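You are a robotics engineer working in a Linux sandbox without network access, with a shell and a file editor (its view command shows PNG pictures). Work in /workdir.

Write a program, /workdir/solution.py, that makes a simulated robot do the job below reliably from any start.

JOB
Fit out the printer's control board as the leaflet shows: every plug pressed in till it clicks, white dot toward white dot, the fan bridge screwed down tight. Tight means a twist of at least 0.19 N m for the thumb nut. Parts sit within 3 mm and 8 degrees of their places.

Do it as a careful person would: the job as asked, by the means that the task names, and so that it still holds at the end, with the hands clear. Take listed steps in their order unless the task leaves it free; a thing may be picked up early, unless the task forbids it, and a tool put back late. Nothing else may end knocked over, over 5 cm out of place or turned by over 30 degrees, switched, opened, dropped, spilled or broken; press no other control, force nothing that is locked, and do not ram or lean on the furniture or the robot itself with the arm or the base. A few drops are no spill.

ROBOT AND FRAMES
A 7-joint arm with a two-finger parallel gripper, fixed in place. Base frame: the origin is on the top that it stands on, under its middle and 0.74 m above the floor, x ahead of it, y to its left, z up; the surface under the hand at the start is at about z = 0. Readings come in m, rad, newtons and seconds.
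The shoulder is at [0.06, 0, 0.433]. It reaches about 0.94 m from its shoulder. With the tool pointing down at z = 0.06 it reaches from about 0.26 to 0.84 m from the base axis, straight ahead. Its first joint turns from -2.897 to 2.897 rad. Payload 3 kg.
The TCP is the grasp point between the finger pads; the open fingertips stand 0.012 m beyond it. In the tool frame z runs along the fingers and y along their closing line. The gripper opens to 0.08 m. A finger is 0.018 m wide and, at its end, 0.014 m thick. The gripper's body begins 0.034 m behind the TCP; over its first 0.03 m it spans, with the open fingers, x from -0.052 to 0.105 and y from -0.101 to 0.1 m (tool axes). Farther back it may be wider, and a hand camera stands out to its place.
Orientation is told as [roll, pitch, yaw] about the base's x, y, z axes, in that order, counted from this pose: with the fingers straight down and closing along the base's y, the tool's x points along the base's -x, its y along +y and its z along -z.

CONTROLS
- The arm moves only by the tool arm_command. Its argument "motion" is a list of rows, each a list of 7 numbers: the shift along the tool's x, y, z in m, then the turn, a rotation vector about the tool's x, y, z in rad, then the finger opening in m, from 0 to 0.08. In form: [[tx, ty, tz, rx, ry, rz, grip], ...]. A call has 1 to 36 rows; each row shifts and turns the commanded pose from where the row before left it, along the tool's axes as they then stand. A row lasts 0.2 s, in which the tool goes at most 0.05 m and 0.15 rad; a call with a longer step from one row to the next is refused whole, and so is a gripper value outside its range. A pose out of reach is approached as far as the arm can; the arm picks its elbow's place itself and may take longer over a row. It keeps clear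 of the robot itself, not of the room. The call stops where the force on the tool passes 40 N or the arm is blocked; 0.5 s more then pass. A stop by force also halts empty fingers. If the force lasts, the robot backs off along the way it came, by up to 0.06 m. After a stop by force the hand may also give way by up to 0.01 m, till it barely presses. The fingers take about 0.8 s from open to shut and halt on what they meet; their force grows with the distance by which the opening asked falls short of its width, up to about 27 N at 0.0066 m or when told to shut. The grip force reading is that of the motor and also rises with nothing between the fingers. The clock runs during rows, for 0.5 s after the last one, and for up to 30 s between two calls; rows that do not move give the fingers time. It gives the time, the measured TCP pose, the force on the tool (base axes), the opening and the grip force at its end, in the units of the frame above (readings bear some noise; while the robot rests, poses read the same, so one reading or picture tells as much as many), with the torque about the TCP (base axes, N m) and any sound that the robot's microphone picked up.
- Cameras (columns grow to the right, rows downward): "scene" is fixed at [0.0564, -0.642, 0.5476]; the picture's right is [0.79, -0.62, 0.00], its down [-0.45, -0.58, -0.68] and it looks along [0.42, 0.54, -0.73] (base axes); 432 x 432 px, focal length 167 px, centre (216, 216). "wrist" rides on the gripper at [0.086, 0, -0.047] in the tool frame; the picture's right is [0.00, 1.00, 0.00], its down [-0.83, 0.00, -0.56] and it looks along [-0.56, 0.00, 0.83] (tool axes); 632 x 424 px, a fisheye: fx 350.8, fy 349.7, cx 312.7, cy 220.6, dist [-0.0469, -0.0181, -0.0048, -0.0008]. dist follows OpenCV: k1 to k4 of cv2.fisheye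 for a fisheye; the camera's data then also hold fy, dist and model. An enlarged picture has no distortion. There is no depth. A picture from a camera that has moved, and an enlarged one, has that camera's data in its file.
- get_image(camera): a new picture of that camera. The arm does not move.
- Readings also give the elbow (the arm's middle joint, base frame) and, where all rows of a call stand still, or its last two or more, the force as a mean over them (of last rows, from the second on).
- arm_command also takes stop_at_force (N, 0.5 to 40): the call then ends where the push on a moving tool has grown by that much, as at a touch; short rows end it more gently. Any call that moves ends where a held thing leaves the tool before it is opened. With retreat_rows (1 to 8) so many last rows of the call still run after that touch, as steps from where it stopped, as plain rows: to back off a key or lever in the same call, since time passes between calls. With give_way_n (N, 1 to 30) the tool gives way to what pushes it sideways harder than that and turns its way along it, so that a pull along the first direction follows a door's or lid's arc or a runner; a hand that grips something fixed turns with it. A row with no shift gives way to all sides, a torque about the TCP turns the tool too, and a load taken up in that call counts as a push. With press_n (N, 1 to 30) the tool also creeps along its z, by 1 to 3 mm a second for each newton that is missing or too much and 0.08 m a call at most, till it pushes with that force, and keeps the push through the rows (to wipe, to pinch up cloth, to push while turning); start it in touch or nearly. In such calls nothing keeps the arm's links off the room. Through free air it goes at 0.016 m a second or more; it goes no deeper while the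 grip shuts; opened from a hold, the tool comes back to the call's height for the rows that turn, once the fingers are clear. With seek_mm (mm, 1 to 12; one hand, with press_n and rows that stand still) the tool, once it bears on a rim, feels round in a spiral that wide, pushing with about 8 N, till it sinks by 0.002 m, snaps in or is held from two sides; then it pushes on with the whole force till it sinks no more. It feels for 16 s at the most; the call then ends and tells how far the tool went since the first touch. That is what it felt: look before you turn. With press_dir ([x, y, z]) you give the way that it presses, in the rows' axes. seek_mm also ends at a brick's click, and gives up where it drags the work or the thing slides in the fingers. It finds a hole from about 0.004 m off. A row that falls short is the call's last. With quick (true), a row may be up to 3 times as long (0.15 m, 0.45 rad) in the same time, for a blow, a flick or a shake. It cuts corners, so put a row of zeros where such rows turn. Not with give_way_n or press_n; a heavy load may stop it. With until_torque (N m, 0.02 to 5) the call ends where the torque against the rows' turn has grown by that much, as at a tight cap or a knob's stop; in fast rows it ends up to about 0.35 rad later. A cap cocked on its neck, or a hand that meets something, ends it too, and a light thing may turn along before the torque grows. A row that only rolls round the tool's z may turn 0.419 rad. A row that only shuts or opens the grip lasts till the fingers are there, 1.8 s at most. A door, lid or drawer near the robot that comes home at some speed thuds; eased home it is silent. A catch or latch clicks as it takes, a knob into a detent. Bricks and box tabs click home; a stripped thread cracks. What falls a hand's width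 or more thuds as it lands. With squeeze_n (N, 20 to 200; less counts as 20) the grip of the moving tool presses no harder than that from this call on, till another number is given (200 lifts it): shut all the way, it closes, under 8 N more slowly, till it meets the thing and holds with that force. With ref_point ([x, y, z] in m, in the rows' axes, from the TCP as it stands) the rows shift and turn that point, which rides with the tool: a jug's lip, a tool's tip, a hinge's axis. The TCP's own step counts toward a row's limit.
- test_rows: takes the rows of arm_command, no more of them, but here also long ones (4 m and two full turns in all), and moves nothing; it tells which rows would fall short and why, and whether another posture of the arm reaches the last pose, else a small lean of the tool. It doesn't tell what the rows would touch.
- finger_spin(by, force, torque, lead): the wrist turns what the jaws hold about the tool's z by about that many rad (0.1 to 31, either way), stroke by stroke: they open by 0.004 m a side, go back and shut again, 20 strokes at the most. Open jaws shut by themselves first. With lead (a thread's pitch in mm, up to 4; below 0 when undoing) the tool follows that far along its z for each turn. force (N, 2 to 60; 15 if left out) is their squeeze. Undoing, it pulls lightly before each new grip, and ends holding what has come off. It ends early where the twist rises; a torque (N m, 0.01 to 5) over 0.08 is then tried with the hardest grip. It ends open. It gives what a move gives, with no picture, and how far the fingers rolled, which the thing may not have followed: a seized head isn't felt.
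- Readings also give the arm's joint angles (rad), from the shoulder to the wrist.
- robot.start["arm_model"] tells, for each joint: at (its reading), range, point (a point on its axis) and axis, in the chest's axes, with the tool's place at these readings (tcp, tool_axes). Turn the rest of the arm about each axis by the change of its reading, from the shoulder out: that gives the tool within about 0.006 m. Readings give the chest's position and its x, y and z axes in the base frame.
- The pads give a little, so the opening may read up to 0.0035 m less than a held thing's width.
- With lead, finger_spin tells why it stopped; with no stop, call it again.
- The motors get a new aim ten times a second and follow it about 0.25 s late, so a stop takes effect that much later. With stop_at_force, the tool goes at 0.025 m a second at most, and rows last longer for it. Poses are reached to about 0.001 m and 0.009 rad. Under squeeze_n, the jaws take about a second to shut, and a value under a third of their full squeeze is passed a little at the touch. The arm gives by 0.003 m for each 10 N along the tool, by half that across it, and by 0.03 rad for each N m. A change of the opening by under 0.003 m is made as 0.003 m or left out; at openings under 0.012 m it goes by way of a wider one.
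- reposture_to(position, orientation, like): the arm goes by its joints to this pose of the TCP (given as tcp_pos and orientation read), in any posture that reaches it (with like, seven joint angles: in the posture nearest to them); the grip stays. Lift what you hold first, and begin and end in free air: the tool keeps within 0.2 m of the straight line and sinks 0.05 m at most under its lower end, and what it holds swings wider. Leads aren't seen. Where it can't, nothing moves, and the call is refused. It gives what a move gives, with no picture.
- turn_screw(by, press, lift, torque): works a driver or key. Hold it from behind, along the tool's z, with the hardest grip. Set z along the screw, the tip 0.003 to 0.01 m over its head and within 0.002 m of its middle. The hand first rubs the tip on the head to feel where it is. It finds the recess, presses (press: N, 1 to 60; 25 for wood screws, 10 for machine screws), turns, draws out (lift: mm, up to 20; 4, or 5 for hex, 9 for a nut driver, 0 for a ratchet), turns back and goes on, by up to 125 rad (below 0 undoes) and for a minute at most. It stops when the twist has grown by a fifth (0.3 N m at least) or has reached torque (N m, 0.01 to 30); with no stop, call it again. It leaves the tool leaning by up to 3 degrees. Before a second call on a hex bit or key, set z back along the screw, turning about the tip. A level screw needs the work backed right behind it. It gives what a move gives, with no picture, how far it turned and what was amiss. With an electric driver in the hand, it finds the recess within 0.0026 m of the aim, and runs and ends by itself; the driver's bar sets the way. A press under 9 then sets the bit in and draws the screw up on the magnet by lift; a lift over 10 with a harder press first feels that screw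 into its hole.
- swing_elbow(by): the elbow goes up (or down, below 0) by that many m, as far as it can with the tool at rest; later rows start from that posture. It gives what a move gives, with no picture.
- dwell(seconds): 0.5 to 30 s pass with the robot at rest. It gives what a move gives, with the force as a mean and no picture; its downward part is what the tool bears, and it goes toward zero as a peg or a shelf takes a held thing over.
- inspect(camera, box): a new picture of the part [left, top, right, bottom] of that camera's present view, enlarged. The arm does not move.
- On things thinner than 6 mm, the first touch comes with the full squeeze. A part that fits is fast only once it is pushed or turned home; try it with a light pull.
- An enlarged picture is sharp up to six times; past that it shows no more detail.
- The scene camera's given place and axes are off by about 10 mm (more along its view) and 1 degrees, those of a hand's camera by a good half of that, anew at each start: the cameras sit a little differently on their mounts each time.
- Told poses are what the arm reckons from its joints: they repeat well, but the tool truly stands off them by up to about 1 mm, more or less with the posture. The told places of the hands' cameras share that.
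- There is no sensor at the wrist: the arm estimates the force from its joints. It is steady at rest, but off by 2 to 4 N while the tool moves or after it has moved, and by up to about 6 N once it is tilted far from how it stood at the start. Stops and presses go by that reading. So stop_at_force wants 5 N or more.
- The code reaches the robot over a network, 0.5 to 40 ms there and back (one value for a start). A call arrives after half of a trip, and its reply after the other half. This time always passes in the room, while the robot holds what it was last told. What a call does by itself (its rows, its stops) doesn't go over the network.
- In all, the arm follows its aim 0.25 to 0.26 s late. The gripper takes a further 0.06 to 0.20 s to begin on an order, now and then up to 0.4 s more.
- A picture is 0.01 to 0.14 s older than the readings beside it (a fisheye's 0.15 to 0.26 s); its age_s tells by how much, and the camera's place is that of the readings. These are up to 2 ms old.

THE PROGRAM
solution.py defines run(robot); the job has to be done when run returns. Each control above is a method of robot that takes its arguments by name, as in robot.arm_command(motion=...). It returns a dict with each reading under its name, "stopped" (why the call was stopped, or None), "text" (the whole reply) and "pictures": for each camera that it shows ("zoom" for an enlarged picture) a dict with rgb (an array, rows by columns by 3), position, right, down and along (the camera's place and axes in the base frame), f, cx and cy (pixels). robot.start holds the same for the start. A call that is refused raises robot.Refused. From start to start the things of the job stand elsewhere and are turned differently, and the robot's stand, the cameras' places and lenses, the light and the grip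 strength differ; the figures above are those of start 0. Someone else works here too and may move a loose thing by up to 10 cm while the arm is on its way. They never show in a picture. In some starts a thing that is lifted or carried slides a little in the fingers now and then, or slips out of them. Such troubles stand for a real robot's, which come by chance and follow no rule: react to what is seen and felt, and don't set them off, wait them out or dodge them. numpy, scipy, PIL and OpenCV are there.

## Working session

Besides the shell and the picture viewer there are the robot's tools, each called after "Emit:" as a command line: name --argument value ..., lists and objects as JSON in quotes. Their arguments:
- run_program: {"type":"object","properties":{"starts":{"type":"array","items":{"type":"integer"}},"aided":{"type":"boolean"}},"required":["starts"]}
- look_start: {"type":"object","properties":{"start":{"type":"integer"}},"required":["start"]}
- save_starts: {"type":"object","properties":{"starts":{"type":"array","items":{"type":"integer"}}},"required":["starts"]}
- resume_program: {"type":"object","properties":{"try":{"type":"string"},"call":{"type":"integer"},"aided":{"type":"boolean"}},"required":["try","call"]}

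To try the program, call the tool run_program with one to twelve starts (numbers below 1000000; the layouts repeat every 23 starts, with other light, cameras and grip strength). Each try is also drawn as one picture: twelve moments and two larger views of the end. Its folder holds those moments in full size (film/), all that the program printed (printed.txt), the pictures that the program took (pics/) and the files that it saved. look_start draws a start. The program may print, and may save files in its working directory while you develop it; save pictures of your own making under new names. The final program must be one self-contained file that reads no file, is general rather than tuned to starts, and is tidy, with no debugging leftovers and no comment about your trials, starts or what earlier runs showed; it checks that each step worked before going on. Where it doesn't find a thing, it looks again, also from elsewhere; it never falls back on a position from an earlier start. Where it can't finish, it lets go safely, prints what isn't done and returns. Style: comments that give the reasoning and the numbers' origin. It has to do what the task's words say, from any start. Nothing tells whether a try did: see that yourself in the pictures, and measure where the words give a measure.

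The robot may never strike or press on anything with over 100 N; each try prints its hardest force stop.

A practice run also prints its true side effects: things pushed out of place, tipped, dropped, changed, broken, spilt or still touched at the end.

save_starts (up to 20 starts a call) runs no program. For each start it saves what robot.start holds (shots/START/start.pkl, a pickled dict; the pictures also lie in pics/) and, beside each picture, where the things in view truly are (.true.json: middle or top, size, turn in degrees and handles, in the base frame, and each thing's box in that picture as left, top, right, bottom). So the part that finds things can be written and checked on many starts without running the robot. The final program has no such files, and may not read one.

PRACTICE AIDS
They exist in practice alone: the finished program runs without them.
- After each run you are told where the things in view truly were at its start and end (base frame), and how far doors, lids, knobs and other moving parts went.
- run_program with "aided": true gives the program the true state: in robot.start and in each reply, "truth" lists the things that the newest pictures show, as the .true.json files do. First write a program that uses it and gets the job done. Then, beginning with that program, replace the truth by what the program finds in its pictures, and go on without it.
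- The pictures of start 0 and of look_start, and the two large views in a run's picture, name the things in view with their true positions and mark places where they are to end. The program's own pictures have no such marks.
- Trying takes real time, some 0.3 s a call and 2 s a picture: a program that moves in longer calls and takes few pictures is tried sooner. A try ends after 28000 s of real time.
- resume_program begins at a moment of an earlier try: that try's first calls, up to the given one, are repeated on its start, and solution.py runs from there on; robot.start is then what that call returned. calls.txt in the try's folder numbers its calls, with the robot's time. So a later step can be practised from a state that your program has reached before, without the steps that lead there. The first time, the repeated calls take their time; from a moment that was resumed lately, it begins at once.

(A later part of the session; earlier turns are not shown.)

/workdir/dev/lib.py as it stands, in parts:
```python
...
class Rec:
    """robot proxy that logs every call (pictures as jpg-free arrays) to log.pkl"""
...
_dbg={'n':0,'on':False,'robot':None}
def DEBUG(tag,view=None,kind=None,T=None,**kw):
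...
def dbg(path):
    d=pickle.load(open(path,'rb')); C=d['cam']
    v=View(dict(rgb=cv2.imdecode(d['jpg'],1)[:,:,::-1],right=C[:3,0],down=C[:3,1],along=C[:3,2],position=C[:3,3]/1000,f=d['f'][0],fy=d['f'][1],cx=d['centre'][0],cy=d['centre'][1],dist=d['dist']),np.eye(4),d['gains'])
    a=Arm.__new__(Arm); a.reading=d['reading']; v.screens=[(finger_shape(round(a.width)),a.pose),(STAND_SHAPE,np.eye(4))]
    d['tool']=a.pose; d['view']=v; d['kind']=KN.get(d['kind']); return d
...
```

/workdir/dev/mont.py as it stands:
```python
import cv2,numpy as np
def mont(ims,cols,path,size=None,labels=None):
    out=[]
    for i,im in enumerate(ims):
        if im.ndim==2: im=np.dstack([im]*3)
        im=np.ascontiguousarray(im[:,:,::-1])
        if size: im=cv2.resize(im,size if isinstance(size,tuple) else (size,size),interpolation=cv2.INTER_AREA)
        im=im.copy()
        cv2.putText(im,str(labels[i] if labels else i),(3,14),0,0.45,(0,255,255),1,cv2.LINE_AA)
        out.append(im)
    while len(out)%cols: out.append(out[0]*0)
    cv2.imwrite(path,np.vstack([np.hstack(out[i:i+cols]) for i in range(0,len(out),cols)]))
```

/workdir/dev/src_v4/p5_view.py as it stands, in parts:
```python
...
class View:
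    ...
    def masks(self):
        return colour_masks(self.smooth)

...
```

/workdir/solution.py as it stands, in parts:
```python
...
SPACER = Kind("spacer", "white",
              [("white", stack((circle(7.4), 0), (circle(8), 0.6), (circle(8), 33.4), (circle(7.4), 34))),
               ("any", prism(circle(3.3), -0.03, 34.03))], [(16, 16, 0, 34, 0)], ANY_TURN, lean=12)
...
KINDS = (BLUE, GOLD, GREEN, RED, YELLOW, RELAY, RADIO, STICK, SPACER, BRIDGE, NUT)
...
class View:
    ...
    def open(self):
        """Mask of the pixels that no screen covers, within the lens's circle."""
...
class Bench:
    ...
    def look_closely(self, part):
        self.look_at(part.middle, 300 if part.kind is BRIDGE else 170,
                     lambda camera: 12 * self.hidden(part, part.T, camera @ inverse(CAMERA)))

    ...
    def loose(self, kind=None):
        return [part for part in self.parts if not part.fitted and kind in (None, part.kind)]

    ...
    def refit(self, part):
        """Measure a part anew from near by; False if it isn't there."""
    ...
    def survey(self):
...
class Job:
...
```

```bash
cd /workdir && cat dev/sol_dev.py && cat dev/lib.py && cat src/pa*.py
```

```text
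import sys,time,traceback; sys.path.insert(0,'/workdir/dev')
import lib
from lib import *
def run(robot):
    out=sys.stdout; sys.stdout=open('log.txt','w'); t0=time.time()
    robot=Rec(robot); J=lib.Job; jobs=[]
    def make(r):
        j=J(r); jobs.append(j); lib._dbg.update(on=True,robot=robot,arm=j.arm,job=j); return j
    lib.Job=make
    try: lib.run(robot)
    except Exception: traceback.print_exc(file=sys.stdout); print('CRASH')
    try: audit(robot,jobs[0])
    except Exception: traceback.print_exc(file=sys.stdout)
    print('END done',jobs[0].done,'real',round(time.time()-t0),'cpu',round(time.process_time()),'calls',robot.n)
    sys.stdout.flush(); sys.stdout=out
import os
os.environ["OPENBLAS_NUM_THREADS"]="1"
import sys,glob,pickle,os,time,json
sys.path.insert(0,'/workdir/dev')
for _f in sorted(glob.glob('/workdir/src/p*.py')): exec(compile(open(_f).read(),_f,'exec'))
from mont import mont
np.set_printoptions(suppress=True,linewidth=200,precision=2)
def draw(view,shape,T,im=None,up=1,col=None):
    if im is None: im=cv2.resize(view.rgb,None,fx=up,fy=up,interpolation=cv2.INTER_CUBIC)
    idx=shown_edges(shape,T,view)
    if len(idx):
        p,a,o,s=match_edges(shape,T,view,idx,0.12)
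        for u,q in zip(view.project(p),s):
            cv2.circle(im,tuple(int(v) for v in ((u+.5)*up-.5)*16),14,col or ((255,255,0) if q>.4 else (255,0,0)),-1,cv2.LINE_AA,4)
    return im
def fit_dims(model,par,groups,free,sigmas,spacing=1.0,fixpose=False,verbose=True):
    """groups: list of [T,[views]]; fits poses and named dims"""
    from types import SimpleNamespace as NS
    par=dict(par); par0=dict(par)
    for sg in sigmas:
        sh=mk(model(NS(**par)),spacing); dP=[]
        for k in free:
            c=np.vstack([v for _,v in model(NS(**{**par,k:par[k]+.01}))]); d=(c-sh.corners)/.01
            dP.append(d[sh.ends[:,0]]*(1-sh.share)+d[sh.ends[:,1]]*sh.share)
        dP=np.array(dP); n=len(free); N=n+6*len(groups); H=np.eye(N)*.05; H[:n,:n]+=np.eye(n)*1; g=np.zeros(N); S=[]; E=[]
        for gi,(T,vs) in enumerate(groups):
            for v in vs:
                idx=shown_edges(sh,T,v)
                if not len(idx): continue
                p,a,o,s=match_edges(sh,T,v,idx,sg); S.append(s.mean()); E.append(np.sqrt((s*o*o).sum()/s.sum()))
                J=np.c_[np.einsum('kij,ij->ik',dP[:,idx],a@T[:3,:3]),a,np.cross(p-T[:3,3],a)]
                ii=np.r_[0:n,n+6*gi:n+6*gi+6]; H[np.ix_(ii,ii)]+=J.T@(J*s[:,None]); g[ii]+=J.T@(s*o)
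        d=np.linalg.solve(H,g)
        for i,k in enumerate(free): par[k]+=d[i]
        for gi,G in enumerate(groups): G[0]=nudged(G[0],d[n+6*gi:n+6*gi+6])
    if verbose:
        print('score',np.round(S,2),'rms',np.mean(E).round(3)); print(', '.join('%s=%.2f'%(k,par[k]) for k in par))
    return par,mk(model(NS(**par)),spacing)
M0=pose(turn(np.array([2.9,3.2,-6.0])/1000),[1.95,-2.8,4.7])   # mount of start 0
def tri(obs):
    A=np.zeros((3,3)); b=np.zeros(3)
    for v,u in obs:
        d=v.rays(u); P=np.eye(3)-np.outer(d,d); A+=P; b+=P@v.eye
    return np.linalg.solve(A,b)
def load(run): return pickle.load(open(glob.glob(f'/workdir/runs/{run}*/log.pkl')[0],'rb'))
def pic(path,mount=np.eye(4)):
    c=json.load(open(path[:-4]+'.json')); c['rgb']=cv2.imread(path)[:,:,::-1]; return View(c,mount)

def mk(s,spacing=1.0): return Shape([x for x in s if x[0][0]!='_'],spacing,[(x[0][1:],x[1]) for x in s if x[0][0]=='_'])
class Rec:
    """robot proxy that logs every call (pictures as jpg-free arrays) to log.pkl"""
    def __init__(s,robot): s.r=robot; s.start=robot.start; s.Refused=robot.Refused; s.f=open('rec.pkl','wb'); s.n=0; s.put('start',{},robot.start); s.t=0
    def put(s,name,kw,r):
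        s.truth=r.get("truth") or []
        r=dict(r); r['pictures']={k:{**p,'rgb':cv2.imencode('.jpg',np.ascontiguousarray(p['rgb'][:,:,::-1]),[cv2.IMWRITE_JPEG_QUALITY,96,cv2.IMWRITE_JPEG_SAMPLING_FACTOR,cv2.IMWRITE_JPEG_SAMPLING_FACTOR_444])[1]} for k,p in (r.get('pictures') or {}).items()}
        pickle.dump((name,kw,r),s.f); s.f.flush()
    def __getattr__(s,name):
        def f(**kw):
            t=time.time()
            try: r=getattr(s.r,name)(**kw)
            except s.Refused as e: print('REFUSED',name,kw,'from',_dbg['arm'].joints.tolist(),e,flush=True); raise
            s.t+=time.time()-t; s.n+=1; s.put(name,kw,r); return r
        return f
def rec(run):
    f=open(sorted(glob.glob(f'/workdir/runs/{run}*/rec.pkl'),key=len)[0],'rb'); L=[]
    while True:
        try: L.append(pickle.load(f))
        except EOFError: return L
def P_(l,k=None):
    p=l[2]['pictures']; p=p[k] if k else list(p.values())[-1]
    return {**p,'rgb':cv2.imdecode(p['rgb'],1)[:,:,::-1]}
_dbg={'n':0,'on':False,'robot':None}
def DEBUG(tag,view=None,kind=None,T=None,**kw):
    n=_dbg['n']=_dbg['n']+1; c=_dbg['robot'].n if _dbg['robot'] else 0
    f=lambda v: np.round(v,2) if not isinstance(v,str) and not (isinstance(v,list) and v and isinstance(v[0],str)) and v is not None else v
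    print(f'[{n} c{c}] {tag}',kind.name if kind else '',*(() if T is None else (apply(T,kind.shape.middle).round(1),'up',T[2,:3])),*[f'{k}={f(v)}' for k,v in kw.items() if k[0]!='_' and k not in('point','floor','kinds')],flush=True)
    if _dbg['on'] and tag in('DONE','MISHAP','START'):
        j=_dbg['job']; os.makedirs('state',exist_ok=True); b=j.bench
        pickle.dump(dict(board=b.board,leaflet=b.leaflet,holders=[h[2] for h in b.holders],bare=b.bare,parts=[(p.kind.name,p.T,p.rating,p.fitted,p.moves) for p in b.parts],mount=j.arm.mount,done=j.done,aim=j.arm.aim,grip=j.arm.grip,joints=j.arm.joints,failed=b.failed_grips),open(f'state/{c}.pkl','wb'))
    if _dbg['on'] and view is not None:
        os.makedirs('dbg',exist_ok=True)
        d=dict(tag=tag,kind=kind and kind.name,T=T,kw=kw,jpg=cv2.imencode('.jpg',np.ascontiguousarray(view.rgb[:,:,::-1]),[1,96,cv2.IMWRITE_JPEG_SAMPLING_FACTOR,cv2.IMWRITE_JPEG_SAMPLING_FACTOR_444])[1],cam=view.T,f=view.f,centre=view.centre,dist=view.dist,gains=view.gains,call=c,reading={k:v for k,v in _dbg['arm'].reading.items() if k not in('pictures','arm_model')})
        pickle.dump(d,open(f'dbg/{n:03d}.pkl','wb'))
def dbg(path):
    d=pickle.load(open(path,'rb')); C=d['cam']
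    v=View(dict(rgb=cv2.imdecode(d['jpg'],1)[:,:,::-1],right=C[:3,0],down=C[:3,1],along=C[:3,2],position=C[:3,3]/1000,f=d['f'][0],fy=d['f'][1],cx=d['centre'][0],cy=d['centre'][1],dist=d['dist']),np.eye(4),d['gains'])
    a=Arm.__new__(Arm); a.reading=d['reading']; v.screens=[(finger_shape(round(a.width)),a.pose),(STAND_SHAPE,np.eye(4))]
    d['tool']=a.pose; d['view']=v; d['kind']=KN.get(d['kind']); return d
KN={k.name:k for k in KINDS}
def audit(robot,j):
    """aided runs: where the parts truly are, in the true board's frame"""
    if 'truth' not in robot.start: return
    j.arm.set_grip(60); j.bench.look_at(j.bench.board[:3,3],300,straight_down(j.bench.board[:3,0])); seen={}
    DEBUG('final',j.bench.picture(apply(j.bench.board,rim(236,156,0,2))))
    for x in (-70,70):
        u=j.arm.sight().project(ball(apply(j.bench.board,(x,0,20)),75)); w=np.r_[np.maximum(u.min(0),0),np.minimum(u.max(0),j.arm.wide.size)]
        t=robot.inspect(camera='wrist',box=w.round().astype(int).tolist())['truth']; t=t['things'] if isinstance(t,dict) else t
        for x in t: seen[x['name'],tuple(x['centre'])]=x
    B=[x for x in seen.values() if 'board' in x['name']]; Bi=inverse(j.bench.board)
    print('AUDIT',' | '.join('%s %s %.0f'%(x['name'][:5],(apply(Bi,np.array(x['centre'])*1000)).round().astype(int).tolist(),(x.get('yaw',0)-heading(j.bench.board[:3,0])+180)%360-180) for x in sorted(seen.values(),key=lambda x:x['name'])))
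def restore(j,run,call):
    d=pickle.load(open(f'/workdir/runs/{run}/state/{call}.pkl','rb')); b=j.bench
    b.board,b.leaflet,b.bare,b.failed_grips=d['board'],d['leaflet'],d['bare'],d['failed']; b.holders=[(*H,T) for H,T in zip((DRIVER_HOLDER,PLUG_HOLDER),d['holders'])]; b.parts=[]
    for n,T,r,f,m in d['parts']: P=Part(KN[n],T,r); P.fitted=f; P.moves=m; b.parts.append(P)
    j.arm.mount,j.done,j.arm.aim,j.arm.grip=d['mount'],d['done'],d['aim'],d['grip']; return d
def offline(run,call):
    """a Job in the state saved at that call, with no robot"""
    from types import SimpleNamespace as NS
    l=pickle.load(open(f'/workdir/runs/{run}/rec.pkl','rb')); st=dict(l[2]); st['pictures']={k:P_(l,k) for k in st['pictures']}
    j=Job(NS(start=st)); d=restore(j,run,call); j.arm.reading={**st,'joint angles':d['joints']}; return j
# ----------------------------------------------------------------------------------------------
# The job
# ----------------------------------------------------------------------------------------------

PUSH = 28           # N; plugs take up to about 25
TIGHT = 0.26        # N m: the 0.19 asked for, and the 0.07 by which the reading wanders in a short roll
NUT_SQUEEZE = 35    # N; the pads slip on a nut at about 0.01 N m for each newton, which spares its thread
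STROKE = 72         # degrees that the fingers can turn beside the fans


class Job:
    def __init__(self, robot):
        self.arm = Arm(robot)
        self.bench = Bench(self.arm)
        self.part = None            # the part that is being worked on
        self.in_hand = None         # its pose in the tool frame, while it is held
        self.as_taken = None        # the same, as reckoned from where it lay
        self.done = 0               # steps
        self.loose_nuts = 0         # that are on their thread but didn't prove tight

    # Taking a part and setting it down

    def rise(self):
        """Lift the hand clear of all parts. Moving on with a hold on something fixed would wrench it."""
        stopped = self.arm.line(self.arm.over(self.arm.aim), 12)
        if "force" in (stopped or "") and self.in_hand is not None:
            self.let_go(self.arm.width + 10)
            raise Mishap("what the fingers held is stuck")

    def planners(self, kind, slot):
        """What may be moved next: strays on the board, then a part of this kind, else what may be in its way."""
        bench = self.bench
        wanted = sorted(bench.loose(kind), key=lambda part: (part is not self.part, norm(part.middle - slot[:3, 3])))
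        for part in bench.loose():
            if part is not wanted[0] and bench.on_board(part.middle):
                yield Planner(bench, part, slot, aside=True)
        yield from (Planner(bench, part, slot) for part in wanted)
        for part in wanted:
            for other in Planner(bench, part, slot, alone=True).hindrances():
                yield Planner(bench, other, slot, aside=True)
        yield from (Planner(bench, part, slot, slack=slack) for slack in (1.5, 3) for part in wanted)
        for part, bridge, dip in itertools.product(wanted, bench.loose(BRIDGE), (40, 35, 30, 25, 20, 15)):
            if part is not bridge and norm(part.middle - SHOULDER) > REACH:
                yield Fetcher(bench, bridge, part, dip)

    @contextlib.contextmanager
    def trying(self, move):
        """If what is done within fails, grips like this one count for worse from then on."""
        self.bench.failed_grips.append(move.tool)
        yield
        self.bench.failed_grips.pop()

    def approach(self, planner):
        """Bring the open hand over the part and settle on a move from a close-up of it; None if there is none."""
        arm, part = self.arm, planner.part
        for looks in range(4):
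            for move in itertools.islice(planner.moves(), 8):
                distance, angle = apart(arm.pose, arm.over(move.tool))
                DEBUG("plan", kind=part.kind, purpose=move.purpose + "*" * planner.aside, cost=move.cost, lean=move.lean, width=move.width, opening=move.opening, tcp=move.grasp[:3, 3], up=move.tool[2, :3], d=[distance, angle])
                if looks and distance < 25 and angle < 20 and abs(arm.joints - move.posture).max() < 0.6:
                    return move
                with contextlib.suppress(NoWay), self.trying(move):
                    arm.open_wide(arm.over(move.tool))
                    arm.hover(move.tool, move.posture)
                    break
            else:
                return None
            hidden = self.bench.hidden(part, part.T, arm.pose) > 0.3
            if looks == 3 or (looks and hidden):
                return move
            self.part = part
            if hidden:
                self.bench.look_closely(part)
            arm.open_wide()
            if not self.bench.refit(part):
                raise Mishap(f"the {part.kind.name} isn't where it was")

    def take(self, move):
        arm, kind = self.arm, self.part.kind
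        arm.grip = move.opening
        if arm.line(arm.over(move.tool)) or arm.feel(move.tool) > 2.5:
            DEBUG("down", stopped=arm.reading["stopped"], off=step_between(move.tool, arm.pose)[:3], force=arm.force)
            raise Mishap(f"the hand didn't get down to the {kind.name}")
        arm.set_grip(0)
        DEBUG("grip", off=step_between(move.tool, arm.pose)[:3], width=arm.width, want=move.width, force=arm.force, ff=arm.reading["finger_force"])
        if not (1 if move.purpose is SHIFT else max(1, move.width - 4)) < arm.width < move.width + 2:
            arm.set_grip(move.opening)
            raise Mishap(f"the fingers missed the {kind.name}")
        self.in_hand = inverse(arm.pose) @ move.tool @ inverse(move.grasp)
        self.in_hand[1, 3] = inverse(move.grasp)[1, 3]      # the jaws centre it
        self.as_taken, arm.load = self.in_hand, placed(kind.boxes, self.in_hand)
        self.rise()

    def see_held(self, also=np.zeros((0, 3))):
        """Measure how the part sits in the fingers; gives the picture, which also shows these points, or None."""
        arm, kind = self.arm, self.part.kind
        if arm.width < 0.6:
            raise Mishap(f"the {kind.name} is gone from the fingers")
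        tool = arm.pose
        view = self.bench.picture(np.vstack([surroundings(kind, tool @ self.in_hand, 8), also]))
        if self.bench.hidden(self.part, tool @ self.in_hand, tool) > 0.5:      # such a look would only mislead
            self.part.T = tool @ self.in_hand
            return view
        results = []
        # It may have slid, and turned about the closing line. That turn hardly shows, so it needs good proof.
        for a, slid in itertools.product((0, -13, 13, -26, 26, -45, 45), (0, 8)):
            guess = slide(kind.shape, tool @ pose(about(Y, a), slid * Z) @ self.in_hand, view, 8 if a or slid else 3)
            rating, T = rated_fit(kind, guess, view, COARSE + FINE, (0.02, 200))
            results.append((rating - 0.05 * math.sqrt(abs(a)) - 0.01 * slid, T))
            if results[-1][0] > (1.0 if kind is SPACER else 1.3):
                break
        rating, T = best_first(results)[0]
        DEBUG("held", view, kind, T, ratings=[r[0] for r in results], change=step_between(self.in_hand, inverse(tool) @ T) * [1, 1, 1, 57, 57, 57])
        if rating < 0.8:
            return None
        if kind.round:      # its turn about its own axis can't be seen
< truncated lines 242-362 >
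...y over the board")
        part.T = level(move.goal, planner.slot[2, 3])
        if kind is NUT:
            self.start_thread()
            self.screw_down()
        elif kind in (SPACER, BRIDGE):
            self.slip_on(home, left)
        else:
            self.plug_in(move, home, depth, left)
        part.fitted = True
        self.bench.parts.append(part)

    def finish(self, part, slot):
        """Finish a part that has got into its place without the fingers."""
        self.bench.parts.remove(part)
        self.part, part.T = part, slot
        if part.kind is NUT:
            self.screw_down()
        elif part.kind not in (SPACER, BRIDGE):
            self.press_home()
        elif abs(self.feel_top(11)) > 2.5:      # half way between the widths of a post and a spacer
            raise Mishap(f"the {part.kind.name} isn't down on its seat")
        part.fitted = True
        self.bench.parts.append(part)

    def slip_on(self, home, left):
        """Get a spacer or the bridge all the way down the posts."""
        arm = self.arm
        if left > 2.5:
            arm.press(10, seek_mm=3)
            left = arm.feel(shifted(arm.aim, (home[2, 3] - 2 - arm.aim[2, 3]) * Z), 1.5) - 2
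            DEBUG("seek", left=left, off=step_between(home, arm.pose)[:3], force=arm.force)
        if left > 2.5:
            raise Mishap(f"the {self.part.kind.name} didn't go down the post")
        self.let_go(arm.width + 10)

    def find_socket(self, home, depth, left):
        """Tap round with a thin plug that has missed its socket, off whose narrow rim a spiral would slide."""
        arm, shifts = self.arm, [(1.5, 0), (-1.5, 0), (0.7, 1.5), (-0.7, -1.5), (2.5, -1), (-2.5, 1)]
        # In the socket it sticks part way; beside it, it goes down to the board.
        while not arm.clicked and not -SEAT / 2 < left < 2.6 + depth / 2:
            if not shifts or left > depth + 4:
                raise Mishap(f"the {self.part.kind.name} didn't find its socket")
            there = shifted(home, self.bench.board[:3, :2] @ shifts.pop(0))
            arm.shift((depth + 7 - left) * Z)
            arm.feel(shifted(there, (depth + 3) * Z))
            left = arm.feel(shifted(there, -2 * Z), 1.5) - 2
            DEBUG("tap", left=left, off=step_between(home, arm.pose)[:3], force=arm.force, heard=arm.heard)

    def plug_in(self, move, home, depth, left):
        """Press a plug home till it clicks."""
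        arm, thin = self.arm, not self.part.kind.lean
        if thin:
            self.find_socket(home, depth, left)
        if move.grasp[2, 2] < -0.95:
            arm.press(PUSH, **({"seek_mm": 3} if left > depth - 2 and not thin else {}))
        else:
            # A leaning hand is close to the board, so its push is limited by distance. The shift
            # to the side lets the plug come upright as it goes in.
            arm.shift((home[2, 3] - 5 - arm.aim[2, 3]) * Z - 12 * move.goal[:3, 2] * [1, 1, 0], 1, stop_at_force=22)
        DEBUG("press", off=step_between(home, arm.pose)[:3], force=arm.force, heard=arm.heard, stopped=arm.reading["stopped"])
        entered = arm.pose[2, 3] - home[2, 3] < depth - 1.5
        if not arm.clicked and not entered:
            raise Mishap(f"the {self.part.kind.name} didn't go into its socket")
        self.let_go(arm.width + 8)
        self.press_home()

    def press_home(self):
        """See to it that a plug in its socket stands straight and has clicked."""
        self.straighten()
        for force in (26, 31, 36):
            if not self.arm.clicked:
                self.press_top(force)
                self.straighten()
        if not self.arm.clicked:
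            raise Mishap(f"the {self.part.kind.name} didn't click")

    def hover_square(self, T, height, turns=(0, 90, 180, 270)):
        """Bring the hand upright over a part's pose T; gives the tool's pose with the fingertips at that height."""
        arm, obstacles, options = self.arm, self.bench.obstacles(), []
        for a in turns:
            tool = T @ pose(about(Z, a) @ FINGERS_DOWN, (height + TIP) * Z)
            posture, cost = arm.best_posture(tool, obstacles)
            if posture is not None and gap(placed(arm.body(), shifted(tool, 2 * Z)), obstacles) > 0:
                options.append((cost, tool, posture))
        if not options:
            raise Mishap("there is no room for the hand over the board")
        _, tool, posture = min(options, key=lambda option: option[0])
        arm.hover(tool, posture)
        return tool

    def see_plugged(self):
        """The axis of the plug that stands in its socket under the hand; None if it doesn't show there."""
        part, kind = self.part, self.part.kind
        view = self.bench.picture(surroundings(kind, part.T, 12))
        view.screens += [(BOARD, self.bench.board)] + self.bench.neighbours(part)
        leans = (0,) if kind.lean else (-5, 0, 5)
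        guesses = [slide(kind.shape, part.T @ pose(about(Y, a), Z), view, 4) for a in leans]
        rating, T = best_first(rated_fit(kind, guess, view, COARSE + FINE, (0.3, 20)) for guess in guesses)[0]
        DEBUG("plugged", view, kind, T, ratings=[rating], off=step_between(part.T, T)[:3], lean=angle_between(T[:3, 2], Z), true=[t["tilt"] for t in view.truth if t["name"].endswith(kind.name)])
        in_socket = angle_between(T[:3, 2], Z) < 20 and norm(step_between(part.T, T)[:2]) < 3.5
        return T[:3, 2] if rating > 0.9 and in_socket else None

    def straighten(self):
        """Look at a plug, and right and press it if need be: it can lean by 10 degrees in its socket, and stays so."""
        arm, part, kind = self.arm, self.part, self.part.kind
        opening, pivot = 2 * kind.shape.high[1] + 9, apply(part.T, 2.5 * Z)
        trusted = kind is not RADIO     # its lean hardly shows, so it is righted once after its click in any case
        for _ in range(3):
            arm.set_grip(opening)
            tool = self.hover_square(part.T @ pose(p=kind.boxes[-1, 1] * Y), kind.height - 9, (0, 180))
            axis = self.see_plugged()
            if axis is None or (arm.clicked and trusted and angle_between(axis, Z) < 4):
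                return
            R, trusted = swing(Z, axis), trusted or arm.clicked
            if arm.feel(pose(R, pivot - R @ pivot) @ tool) < 2.5:
                arm.set_grip(0)
                arm.line(tool, 1, stop_at_force=2 * TOUCH)
                arm.press(10 if arm.clicked else PUSH)
                DEBUG("right", off=step_between(tool, arm.pose)[:3], force=arm.force, heard=arm.heard, width=arm.width)
            self.let_go(opening)

    def press_top(self, force):
        """Press the shut fingertips on a plug that is in its socket but hasn't clicked.

        Fingers that slid off under that force would strike the board. So the plug must be seen to
        stand straight, and the hand must not drift while the force builds up.
        """
        arm, kind = self.arm, self.part.kind
        arm.set_grip(0)
        tool = self.hover_square(self.part.T, kind.height)
        axis = self.see_plugged()
        if axis is None or angle_between(axis, Z) > 10:
            raise Mishap(f"the {kind.name} stands askew in its socket")
        arm.feel(shifted(tool, 8 * Z))
        arm.line(shifted(tool, -3 * Z), 1, stop_at_force=TOUCH)
        touch = arm.pose
        while not arm.clicked and arm.force[2] < force and arm.aim[2, 3] > tool[2, 3] - 0.4 * force:
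            if arm.shift(-2 * Z, 0.7, stop_at_force=12) or norm(step_between(touch, arm.pose)[:2]) > 3:
                break
            DEBUG("push", off=step_between(tool, arm.pose)[:3], force=arm.force, heard=arm.heard)
        DEBUG("top", off=step_between(tool, arm.pose)[:3], force=arm.force, heard=arm.heard)
        self.rise()

    def feel_top(self, opening):
        """Touch the part's top with the fingertips; gives by how much it stands too high."""
        self.arm.set_grip(opening)
        top = self.hover_square(self.part.T, self.part.kind.height)
        self.arm.feel(shifted(top, 8 * Z))
        height = self.arm.feel(shifted(top, -4 * Z), 1) - 4
        DEBUG("top", off=step_between(top, self.arm.pose)[:3], force=self.arm.force, heard=self.arm.heard)
        self.rise()
        return height

    def roll(self, rows, **options):
        """Rows of (degrees about the tool's z, opening)."""
        motion = [[0, 0, 0, 0, 0, math.radians(a), grip / 1000] for a, grip in rows]
        return self.arm.call("arm_command", motion=motion, **options)

    def spin_nut(self, strokes):
        """Turn the nut by strokes, in which the pads slip once it is tight; gives whether it then resists enough."""
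        arm, free = self.arm, 33        # 4 mm clear of the nut on each side
        arm.set_grip(free)
        start = self.hover_square(self.part.T, 6.5, (0, 180)) @ pose(about(Z, -STROKE / 2))
        arm.line(arm.over(start))
        stroke = [(0, 0)] + [(STROKE / 4, 0)] * 4 + [(0, free)] + [(-STROKE / 4, free)] * 4 + [(0, free)]
        # The last rows set the joints going the way of the test, as their friction shifts the reading.
        stopped = True
        for rows in [stroke * 3] * (strokes // 3) + [[(9, free)] * 2 + [(0, free)] * 2 + [(0, 0)] * 2]:
            if stopped and arm.feel(start) > 2.5:
                return False
            stopped = self.roll(rows, squeeze_n=NUT_SQUEEZE)
        stopped = self.roll([(4, 0)] * 8, until_torque=TIGHT)
        DEBUG("spin", stopped=stopped, off=step_between(start, arm.pose), heard=arm.heard, width=arm.width)
        arm.aim = arm.pose
        return "torque grew" in (stopped or "")

    def start_thread(self):
        """Give the held nut a first stroke about its own axis, which may lie beside the tool's, and let it go."""
        arm = self.arm
        for _ in range(4):
            arm.line(arm.aim @ self.in_hand @ pose(about(Z, -STROKE / 4)) @ inverse(self.in_hand))
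        self.let_go(arm.width + 9)

    def screw_down(self):
        """Screw the nut down till it is tight, and feel that it then sits on the bridge."""
        arm, part, board = self.arm, self.part, self.bench.board
        part.T = pose(board[:3, :3], (*part.T[:2, 3], board[2, 3] + NUT_SEAT))
        height = POST_TOP - NUT_SEAT
        for _ in range(6):
            tight = self.spin_nut(max(6, 3 + round(height * 360 / STROKE)))     # the pitch is 1 mm
            arm.rest(squeeze_n=200)
            self.rise()
            height = self.feel_top(0)
            if not -3 < height < 5:
                raise Mishap("the thumb nut isn't on its thread")
            if tight and height < 2:
                return
        self.loose_nuts += 1

    # The whole

    def empty_hand(self):
        """Lift the hand, and put on the table what it still holds."""
        arm, bench, part = self.arm, self.bench, self.part
        self.rise()
        if self.in_hand is not None and arm.width > 0.6:
            part.T = arm.pose @ self.in_hand
            self.set_down(Planner(bench, part, part.T).way_out(inverse(self.in_hand), arm.width))
        elif part in bench.parts and self.in_hand is not None:
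            bench.parts.remove(part)
        arm.load, self.in_hand = np.zeros((0, 16)), None

    def recover(self):
        """After a mishap: put down what is still held, and look at what lies there now."""
        arm, bench, part = self.arm, self.bench, self.part
        where = (part.middle if part in bench.loose() and self.in_hand is None else arm.pose[:3, 3]) * [1, 1, 0]
        self.empty_hand()
        arm.open_wide()
        if bench.on_board(where):
            bench.scan(bench.check_board())
        else:
            bench.look_at(where, 330, straight_down(X))
            bench.scan(bench.picture())

    def advance(self, kind, place, depth):
        """Make one move toward a step; gives whether the step is done."""
        self.bench.search(kind)
        if not self.bench.loose(kind):
            raise Lost(f"the {kind.name} is nowhere to be seen")
        for planner in self.planners(kind, self.bench.board @ pose(p=place)):
            move = self.approach(planner)
            if move:
                with self.trying(move):
                    self.take(move)
                if move.rake:
                    self.rake(planner.far, *move.rake)
                if move.purpose is FIT:
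                    self.fit_part(planner, move, depth)
                else:
                    self.set_down(move)
                return move.purpose is FIT
        self.part = self.bench.loose(kind)[0]
        with contextlib.suppress(NoWay):
            self.bench.look_closely(self.part)
        self.bench.refit(self.part)
        raise Lost(f"there is no way to take the {kind.name}")

    def do_step(self, kind, place, depth):
        """Fit one part. Should it fall into its place, it is finished there; if that fails, it is taken out again."""
        troubles, recovered, in_place = [], 0, itertools.cycle((True, False))
        self.arm.heard = ""
        for _ in range(30):
            try:
                if recovered < len(troubles):
                    self.recover()
                    recovered, slot = len(troubles), self.bench.board @ pose(p=place)
                    part = self.bench.examine_place(kind, slot, depth)
                    if part and angle_between(part.T[:3, 2], Z) < 16 and next(in_place):
                        return self.finish(part, slot)
                if self.advance(kind, place, depth):
                    return
            except Mishap as mishap:
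                DEBUG("MISHAP", text=str(mishap), at=self.arm.pose[:3, 3], t=self.arm.reading["t"])
                troubles.append(mishap)
                if len(troubles) > 14 or sum(isinstance(trouble, Lost) for trouble in troubles) > 2:
                    raise
        raise Mishap(f"the {kind.name} can't be brought to its place")

    def work(self):
        self.bench.survey()
        DEBUG("START", count=[len(self.bench.loose(kind)) for kind in KINDS], t=self.arm.reading["t"])
        for step in STEPS:
            self.do_step(*step)
            self.done += 1
            DEBUG("DONE", kind=step[0], t=self.arm.reading["t"])

    def withdraw(self):
        """Put down what is still held, if need be right where it is; lift the hand clear."""
        arm = self.arm
        with contextlib.suppress(Mishap):
            self.empty_hand()
        if self.in_hand is not None:
            arm.feel(shifted(arm.aim, -arm.aim[2, 3] * Z))
            self.let_go(arm.width + 16)
        arm.travel(shifted(arm.aim, 80 * Z), arm.joints)


def run(robot):
    job = Job(robot)
    try:
        job.work()
    except Mishap as mishap:
        print(f"Not finished, as {mishap}. Not fitted: " + ", ".join(kind.name for kind, _, _ in STEPS[job.done:]))
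    if job.loose_nuts:
        print(f"Not finished: {job.loose_nuts} of the thumb nuts didn't get tight.")
    with contextlib.suppress(Mishap):
        job.withdraw()
```

```bash
cd /workdir && cat > dev/sol_survey.py <<'EOF'
import sys,time,traceback; sys.path.insert(0,'/workdir/dev')
import lib
from lib import *
def run(robot):
    out=sys.stdout; sys.stdout=open('log.txt','w'); t0=time.time()
    robot=Rec(robot); j=lib.Job(robot); lib._dbg.update(on=True,robot=robot,arm=j.arm,job=j); b=j.bench
    try:
        b.survey(); DEBUG("START", count=[len(b.loose(kind)) for kind in KINDS], t=j.arm.reading["t"])
        missing=[k.name for k in KINDS if b.missing(k)]
        for p in b.loose(SPACER):
            try: b.look_closely(p); b.refit(p)
            except Mishap as e: print('MISHAP',e)
    except Exception: traceback.print_exc(file=sys.stdout); print('CRASH')
    sys.stdout.flush(); sys.stdout=out; print('missing',missing)
EOF
cp dev/sol_survey.py solution.py
```

```text
(no output)
```

Emit:
run_program --starts '[158]' --aided true

```text
start 158: the program ran to its end; ended at 83 s after 74 calls; force stops 0; side effects: none; picture: runs/056_start158/film.png
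truly, at the start (base frame, m): fan bridge middle [0.55, 0.282, 0.007], turned -180.0 degrees; white spacer middle [0.519, 0.354, 0.017], turned -41.0 degrees; white spacer middle [0.368, 0.044, 0.017], turned -54.0 degrees; blue motor driver middle [0.694, 0.183, 0.008], turned -103.0 degrees; blue motor driver middle [0.72, 0.07, 0.008], turned -110.0 degrees; blue motor driver middle [0.721, 0.315, 0.008], turned -56.0 degrees; blue motor driver middle [0.57, 0.049, 0.008], turned 136.0 degrees; gold motor driver middle [0.804, 0.043, 0.008], turned 129.0 degrees; green terminal plug middle [0.35, 0.398, 0.008], turned 27.0 degrees; green terminal plug middle [0.175, 0.186, 0.008], turned -153.0 degrees; green terminal plug middle [0.282, 0.378, 0.008], turned 103.0 degrees; red fuse middle [0.308, 0.075, 0.003], turned 58.0 degrees; yellow fuse middle [0.453, 0.372, 0.003], turned -27.0 degrees; orange relay middle [0.698, 0.134, 0.009], turned -9.0 degrees; wireless module middle [0.22, 0.181, 0.026], turned -172.0 degrees; teal firmware stick middle [0.234, 0.254, 0.027], turned -172.0 degrees
truly, at the end (base frame, m): fan bridge middle [0.55, 0.282, 0.007], turned -180.0 degrees; white spacer middle [0.519, 0.354, 0.017], turned -41.0 degrees; white spacer middle [0.368, 0.044, 0.017], turned -54.0 degrees; blue motor driver middle [0.694, 0.183, 0.008], turned -103.0 degrees; blue motor driver middle [0.72, 0.07, 0.008], turned -110.0 degrees; blue motor driver middle [0.721, 0.315, 0.008], turned -56.0 degrees; blue motor driver middle [0.57, 0.049, 0.008], turned 136.0 degrees; green terminal plug middle [0.35, 0.398, 0.008], turned 27.0 degrees; green terminal plug middle [0.175, 0.186, 0.008], turned -153.0 degrees; green terminal plug middle [0.282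, 0.378, 0.008], turned 103.0 degrees; red fuse middle [0.308, 0.075, 0.003], turned 58.0 degrees; yellow fuse middle [0.453, 0.372, 0.003], turned -27.0 degrees; orange relay middle [0.698, 0.134, 0.009], turned -9.0 degrees; wireless module middle [0.22, 0.181, 0.026], turned -172.0 degrees; teal firmware stick middle [0.234, 0.254, 0.027], turned -172.0 degrees; thumb nut middle [0.693, 0.367, 0.007], turned 142.0 degrees
missing ['gold driver', 'spacer']
```

```bash
cd /workdir && cp dev/final_v4.py solution.py; cut -c1-260 runs/056_start158/log.txt | grep -v "^\[.*\] \(board\|mount\|pads\)"; cat dev/show.py
```

```text
[13 c24] scan  blobs=['blue [728. 315.] 259', 'blue [722.  67.] 189', 'blue [697. 181.] 247', 'yellow [803.  49.] 199', 'yellow [697. 371.] 455', 'yellow [624. 363.] 269', 'yellow [459. 371.] 48', 'red [599. 265.] 33', 'orange [698. 137.] 468', 'orange [642. 2
[14 c25] examine blue driver [726.6 310.   17.6] up [-0.33 -0.28  0.9 ] ratings=[0.92]
[15 c26] examine blue driver [722.6  69.1  12.3] up [ 0.04 -0.95  0.31] ratings=[0.99]
[16 c27] examine blue driver [697.5 182.9  13.9] up [ 0.32 -0.95  0.07] ratings=[1.13]
[17 c28] examine yellow fuse [803.3  45.5  11.3] up [-0.55  0.82 -0.17] ratings=[1.07]
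[18 c29] examine thumb nut [695.8 367.9   7.6] up [ 0. -0.  1.] ratings=[1.2]
[19 c30] examine thumb nut [618.9 362.5   6.5] up [ 0.04 -0.04  1.  ] ratings=[1.23]
[20 c31] examine yellow fuse [458.  371.8   5.2] up [-1.   -0.   -0.01] ratings=[1.63]
[21 c32] examine red fuse ratings=[-1.]
[22 c33] examine relay [700.  134.5  12.9] up [-0.97  0.2   0.11] ratings=[1.51]
[23 c34] bridge fan bridge [552.1 283.3   6.1] up [-0.   -0.01  1.  ] ratings=[1.47]
[24 c35] examine firmware stick [544.3 191.1  29.8] up [ 0.4  -0.01 -0.92] ratings=[0.28]
[25 c39] scan  blobs=['green [177. 185.] 242', 'green [282. 377.] 182', 'green [349. 398.] 202', 'red [308.  75.] 209', 'teal [176. 186.] 118', 'teal [229. 256.] 262', 'teal [282. 377.] 106', 'teal [351. 399.] 110', 'white [371.  41.] 208']
[26 c40] pocket wireless module [221.9 183.1  25.9] up [-0. -0.  1.] ratings=[1.45]
[27 c41] pocket firmware stick [236.3 255.8  27. ] up [-0.  0.  1.] ratings=[1.73]
[28 c42] examine green plug [179.3 188.   10.6] up [-0. -1. -0.] ratings=[1.43]
[29 c43] examine green plug [285.  378.7  12. ] up [ 0.98  0.01 -0.19] ratings=[1.36]
[30 c44] examine green plug [352.9 398.7  10.1] up [ 1. -0.  0.] ratings=[1.41]
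[31 c45] examine red fuse [310.8  78.    3.9] up [ 1.   -0.06 -0.  ] ratings=[1.53]
[32 c46] examine spacer [371.7  39.7  17.4] up [-0.17  0.35  0.92] ratings=[1.23]
[33 c48] scan  blobs=['blue [729. 310.] 274', 'blue [568.  53.] 266', 'white [524. 357.] 248', 'white [364.  40.] 195']
[34 c49] examine blue driver [723.4 314.8  10.1] up [ 0.93  0.36 -0.11] ratings=[1.17]
[35 c50] examine blue driver [567.8  54.   15.9] up [ 0.34 -0.52  0.78] ratings=[0.98]
[36 c51] examine spacer [521.9 353.2  18.3] up [0.01 0.01 1.  ] ratings=[1.19]
[37 c52] examine spacer [361.2  38.8  16.4] up [ 0.19  0.58 -0.79] ratings=[1.12]
[38 c54] scan  blobs=['white [519. 352.] 175']
[39 c55] examine spacer [521.  354.6  17.7] up [0. 0. 1.] ratings=[0.96]
[40 c57] scan  blobs=[]
[41 c59] scan  blobs=['teal [434. 119.] 33', 'white [514. 361.] 198']
[42 c60] examine firmware stick [440.6 117.9  11.8] up [0.09 0.73 0.68] ratings=[0.34]
[43 c61] examine spacer [522.8 354.2  17. ] up [ 0.03  0.03 -1.  ] ratings=[1.09]
[44 c64] scan  blobs=['white [ 297. -194.] 176', 'white [375.  42.] 162', 'black [ 297. -159.] 345']
[45 c65] examine spacer [ 304.2 -200.2   12.6] up [-0.04  1.   -0.02] ratings=[1.09]
[46 c66] examine spacer [374.8  42.7  15.5] up [-0.14  0.28 -0.95] ratings=[1.29]
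[47 c68] scan  blobs=['teal [460. 106.] 73', 'white [240. 574.] 694']
[48 c69] examine firmware stick [455.3 116.1  29.5] up [-0.04  0.65  0.76] ratings=[0.41]
[49 c70] examine spacer [225.6 573.9   8.2] up [0.08 1.   0.06] ratings=[0.63]
[50 c72] scan  blobs=[]
[51 c72] START  count=[4 0 3 1 2 1 1 1 1 1 2] t=79.8
[52 c74] refit spacer [371.  44.  17.] up [-0.06 -0.   -1.  ] ratings=[1.7 1.7] dot=0 change=[  -8.49    3.5    31.7   -62.26 -151.85    1.23] settle=0.4
"""show.py RUNDIR:n,n,n RUNDIR:n ... -> pics/a.jpg (env RAW, R cols, S size)"""
from lib import *
S=int(os.environ.get('S',330)); C=int(os.environ.get('R',4)); ims=[]
for a in sys.argv[1:]:
    r,ns=a.split(':'); r=r.replace('_','_start') if 'start' not in r else r
    for n in ns.split(','):
        d=dbg(f'/workdir/runs/{r}/dbg/{int(n):03d}.pkl'); v=d['view']; im=v.rgb.copy()
        if not os.environ.get('RAW'):
            if d['T'] is not None: im=draw(v,d['kind'].shape,d['T'],im)
            if d['kw'].get('_board') is not None: im=draw(v,BOARD,d['kw']['_board'],im)
        k=S/max(im.shape[:2]); im=cv2.resize(im,None,fx=k,fy=k,interpolation=cv2.INTER_AREA); o=np.zeros((S,S,3),np.uint8); o[:im.shape[0],:im.shape[1]]=im[:S,:S]
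        cv2.putText(o,f"{r.split('start')[1]}:{n} {d['tag']}",(3,14),0,.5,(255,0,255),1); ims.append(o)
while len(ims)%C and len(ims)>C: ims.append(ims[0]*0)
cv2.imwrite('/workdir/pics/a.jpg',np.vstack([np.hstack(ims[i:i+C]) for i in range(0,len(ims),C)])[:,:,::-1])
```

```bash
cd /workdir && cut -c1-260 runs/056_start158/log.txt | grep  "^\[.*\] \(board\|mount\|pads\)"; cd dev && S=300 python show.py 056_158:13,14,15,17,32,36,37,39,43,46,45,52
```

```text
[1 c4] board  score=0.53 step=[-2.38 -7.78 23.27]
[2 c4] mount  x=[ 0.   -0.01  2.28  2.27  2.89  0.01 -1.06 -1.21  0.02  0.26] rms=0.12
[3 c7] board  score=0.47 step=[ 0.32 -2.17 -1.62]
[4 c7] mount  x=[  4.03  -0.5    1.88   7.13   2.95 -10.36   3.84   1.9    0.01   8.51] rms=0.27
[5 c12] board  score=0.6 step=[-0.24 -0.37  0.76]
[6 c12] mount  x=[ 4.87 -0.05  2.94  9.29  1.02 -6.25  0.82  1.04 -0.42 -2.45] rms=0.36
[7 c17] board  score=0.56 step=[0.33 0.22 1.21]
[8 c17] mount  x=[ 4.26 -0.67  2.46  7.83  2.66 -5.39  0.82  0.51 -0.62  0.06] rms=0.46
[9 c20] board  score=0.54 step=[-0.36  0.55 -0.29]
[10 c20] mount  x=[ 4.04 -0.91  2.31  6.57  2.72 -3.21  0.74 -0.47 -0.6  -8.52] rms=0.5
[11 c21] pads  score=0.83 off=[ 0.26 -0.92  1.03]
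[12 c21] mount  x=[ 4.18 -0.24  1.82  7.47  2.39 -3.93  0.09 -0.15  0.01  0.08] rms=0.53
```

View /workdir/pics/a.jpg

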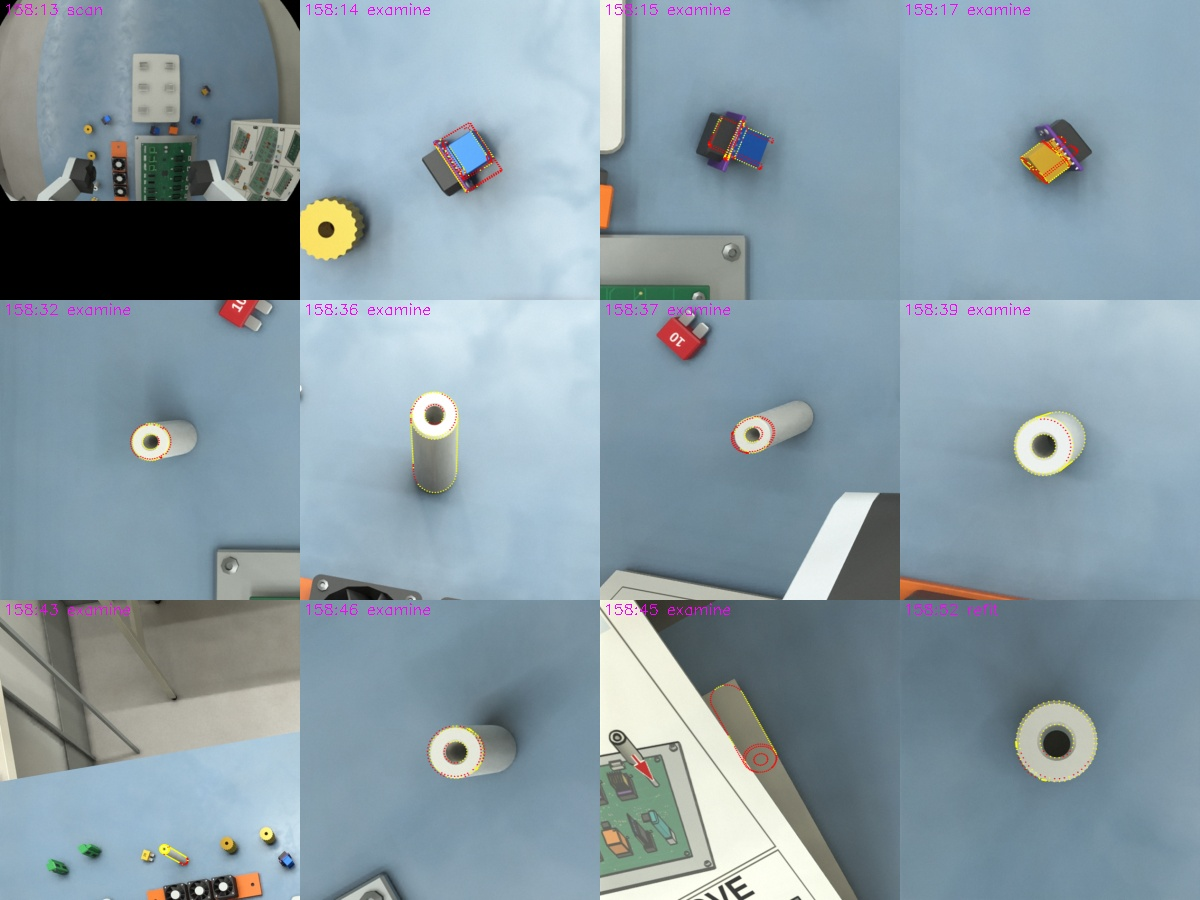

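```bash
cd /workdir && for f in runs/05[234]_*/log.txt; do grep "mount" $f | tail -1; done; grep -n "gains" src/p7*.py; cd dev && cat > t_mask.py <<'EOF'
from lib import *
run=sys.argv[1]; ims=[]
C=dict(table=(90,90,160),white=(255,255,255),black=(0,0,0),pcb=(0,90,0),blue=(0,0,255),purple=(160,0,200),yellow=(255,255,0),orange=(255,128,0),red=(255,0,0),green=(0,255,0),teal=(0,200,200))
for n in sys.argv[2].split(','):
    d=dbg(f'/workdir/runs/{run}/dbg/{int(n):03d}.pkl'); v=d['view']; o=np.full(v.rgb.shape,128,np.uint8)
    for k,c in C.items(): o[v.masks[k]]=c
    print(n,v.gains,v.size,v.f)
    ims.append(np.vstack([cv2.resize(np.clip(v.smooth,0,255).astype(np.uint8),(300,300)),cv2.resize(o,(300,300))]))
cv2.imwrite('/workdir/pics/a.jpg',np.hstack(ims)[:,:,::-1])
EOF
python t_mask.py 056_start158 13,14,17,32
```

```text
[12 c17] mount  x=[ 2.74 -2.27  7.65  7.76  4.02 -1.89 -0.17  0.01 -0.03 -1.42] rms=0.33
[945 c1781] spin  stopped=stopped in row 5: the torque grew by the amount asked; the commanded pose is now the measured one off=[ 0.28  0.27 -0.05 -0.   -0.   -0.61] heard= width=23.8
[15 c32] mount  x=[-2.8   2.44  3.3   8.11 -0.87 -8.94  0.07  0.05  0.18  0.67] rms=0.42
[570 c1058] spin  stopped=stopped in row 8: the torque grew by the amount asked; the commanded pose is now the measured one off=[-0.61  0.31 -0.35 -0.    0.   -0.8 ] heard= width=24.0
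[12 c19] mount  x=[-5.21  4.23 11.1  -4.17 -5.89 -7.14 -0.09  0.1  -0.12  4.92] rms=0.6
[609 c1099] spin  stopped=stopped in row 8: the torque grew by the amount asked; the commanded pose is now the measured one off=[-0.06  0.68 -0.32  0.    0.   -0.83] heard= width=23.9
[580 c1062] spin  stopped=stopped in row 4: the torque grew by the amount asked; the commanded pose is now the measured one off=[ 0.26 -0.33 -0.11  0.   -0.   -0.55] heard= width=23.7
[626 c1111] spin  stopped=stopped in row 8: the torque grew by the amount asked; the commanded pose is now the measured one off=[ 0.29  0.36  0.23 -0.   -0.   -0.78] heard= width=24.0
[12 c19] mount  x=[-4.64  4.31 10.96 -2.42 -8.95 -1.63 -0.1   0.12 -0.01  5.94] rms=0.58
[12 c17] mount  x=[-3.15 -4.93 -3.4   0.12 -0.68 -1.15 -0.04 -0.16 -0.26 -2.29] rms=0.31
[667 c1180] spin  stopped=stopped in row 5: the torque grew by the amount asked; the commanded pose is now the measured one off=[ 0.44  0.56 -0.19  0.    0.   -0.51] heard= width=23.7
[598 c1114] spin  stopped=stopped in row 3: the torque grew by the amount asked; the commanded pose is now the measured one off=[-0.9  -0.71  0.07  0.    0.   -0.36] heard= width=24.0
260:        view = View(picture, self.mount, self.wide.gains)
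13 [0.94 1.   1.1 ] [632 424] [350.8 349.7]
14 [0.94 1.   1.1 ] [632 632] [2241.8 2241.8]
17 [0.94 1.   1.1 ] [632 632] [2114.5 2114.5]
32 [0.94 1.   1.1 ] [632 632] [2035.4 2035.4]
```

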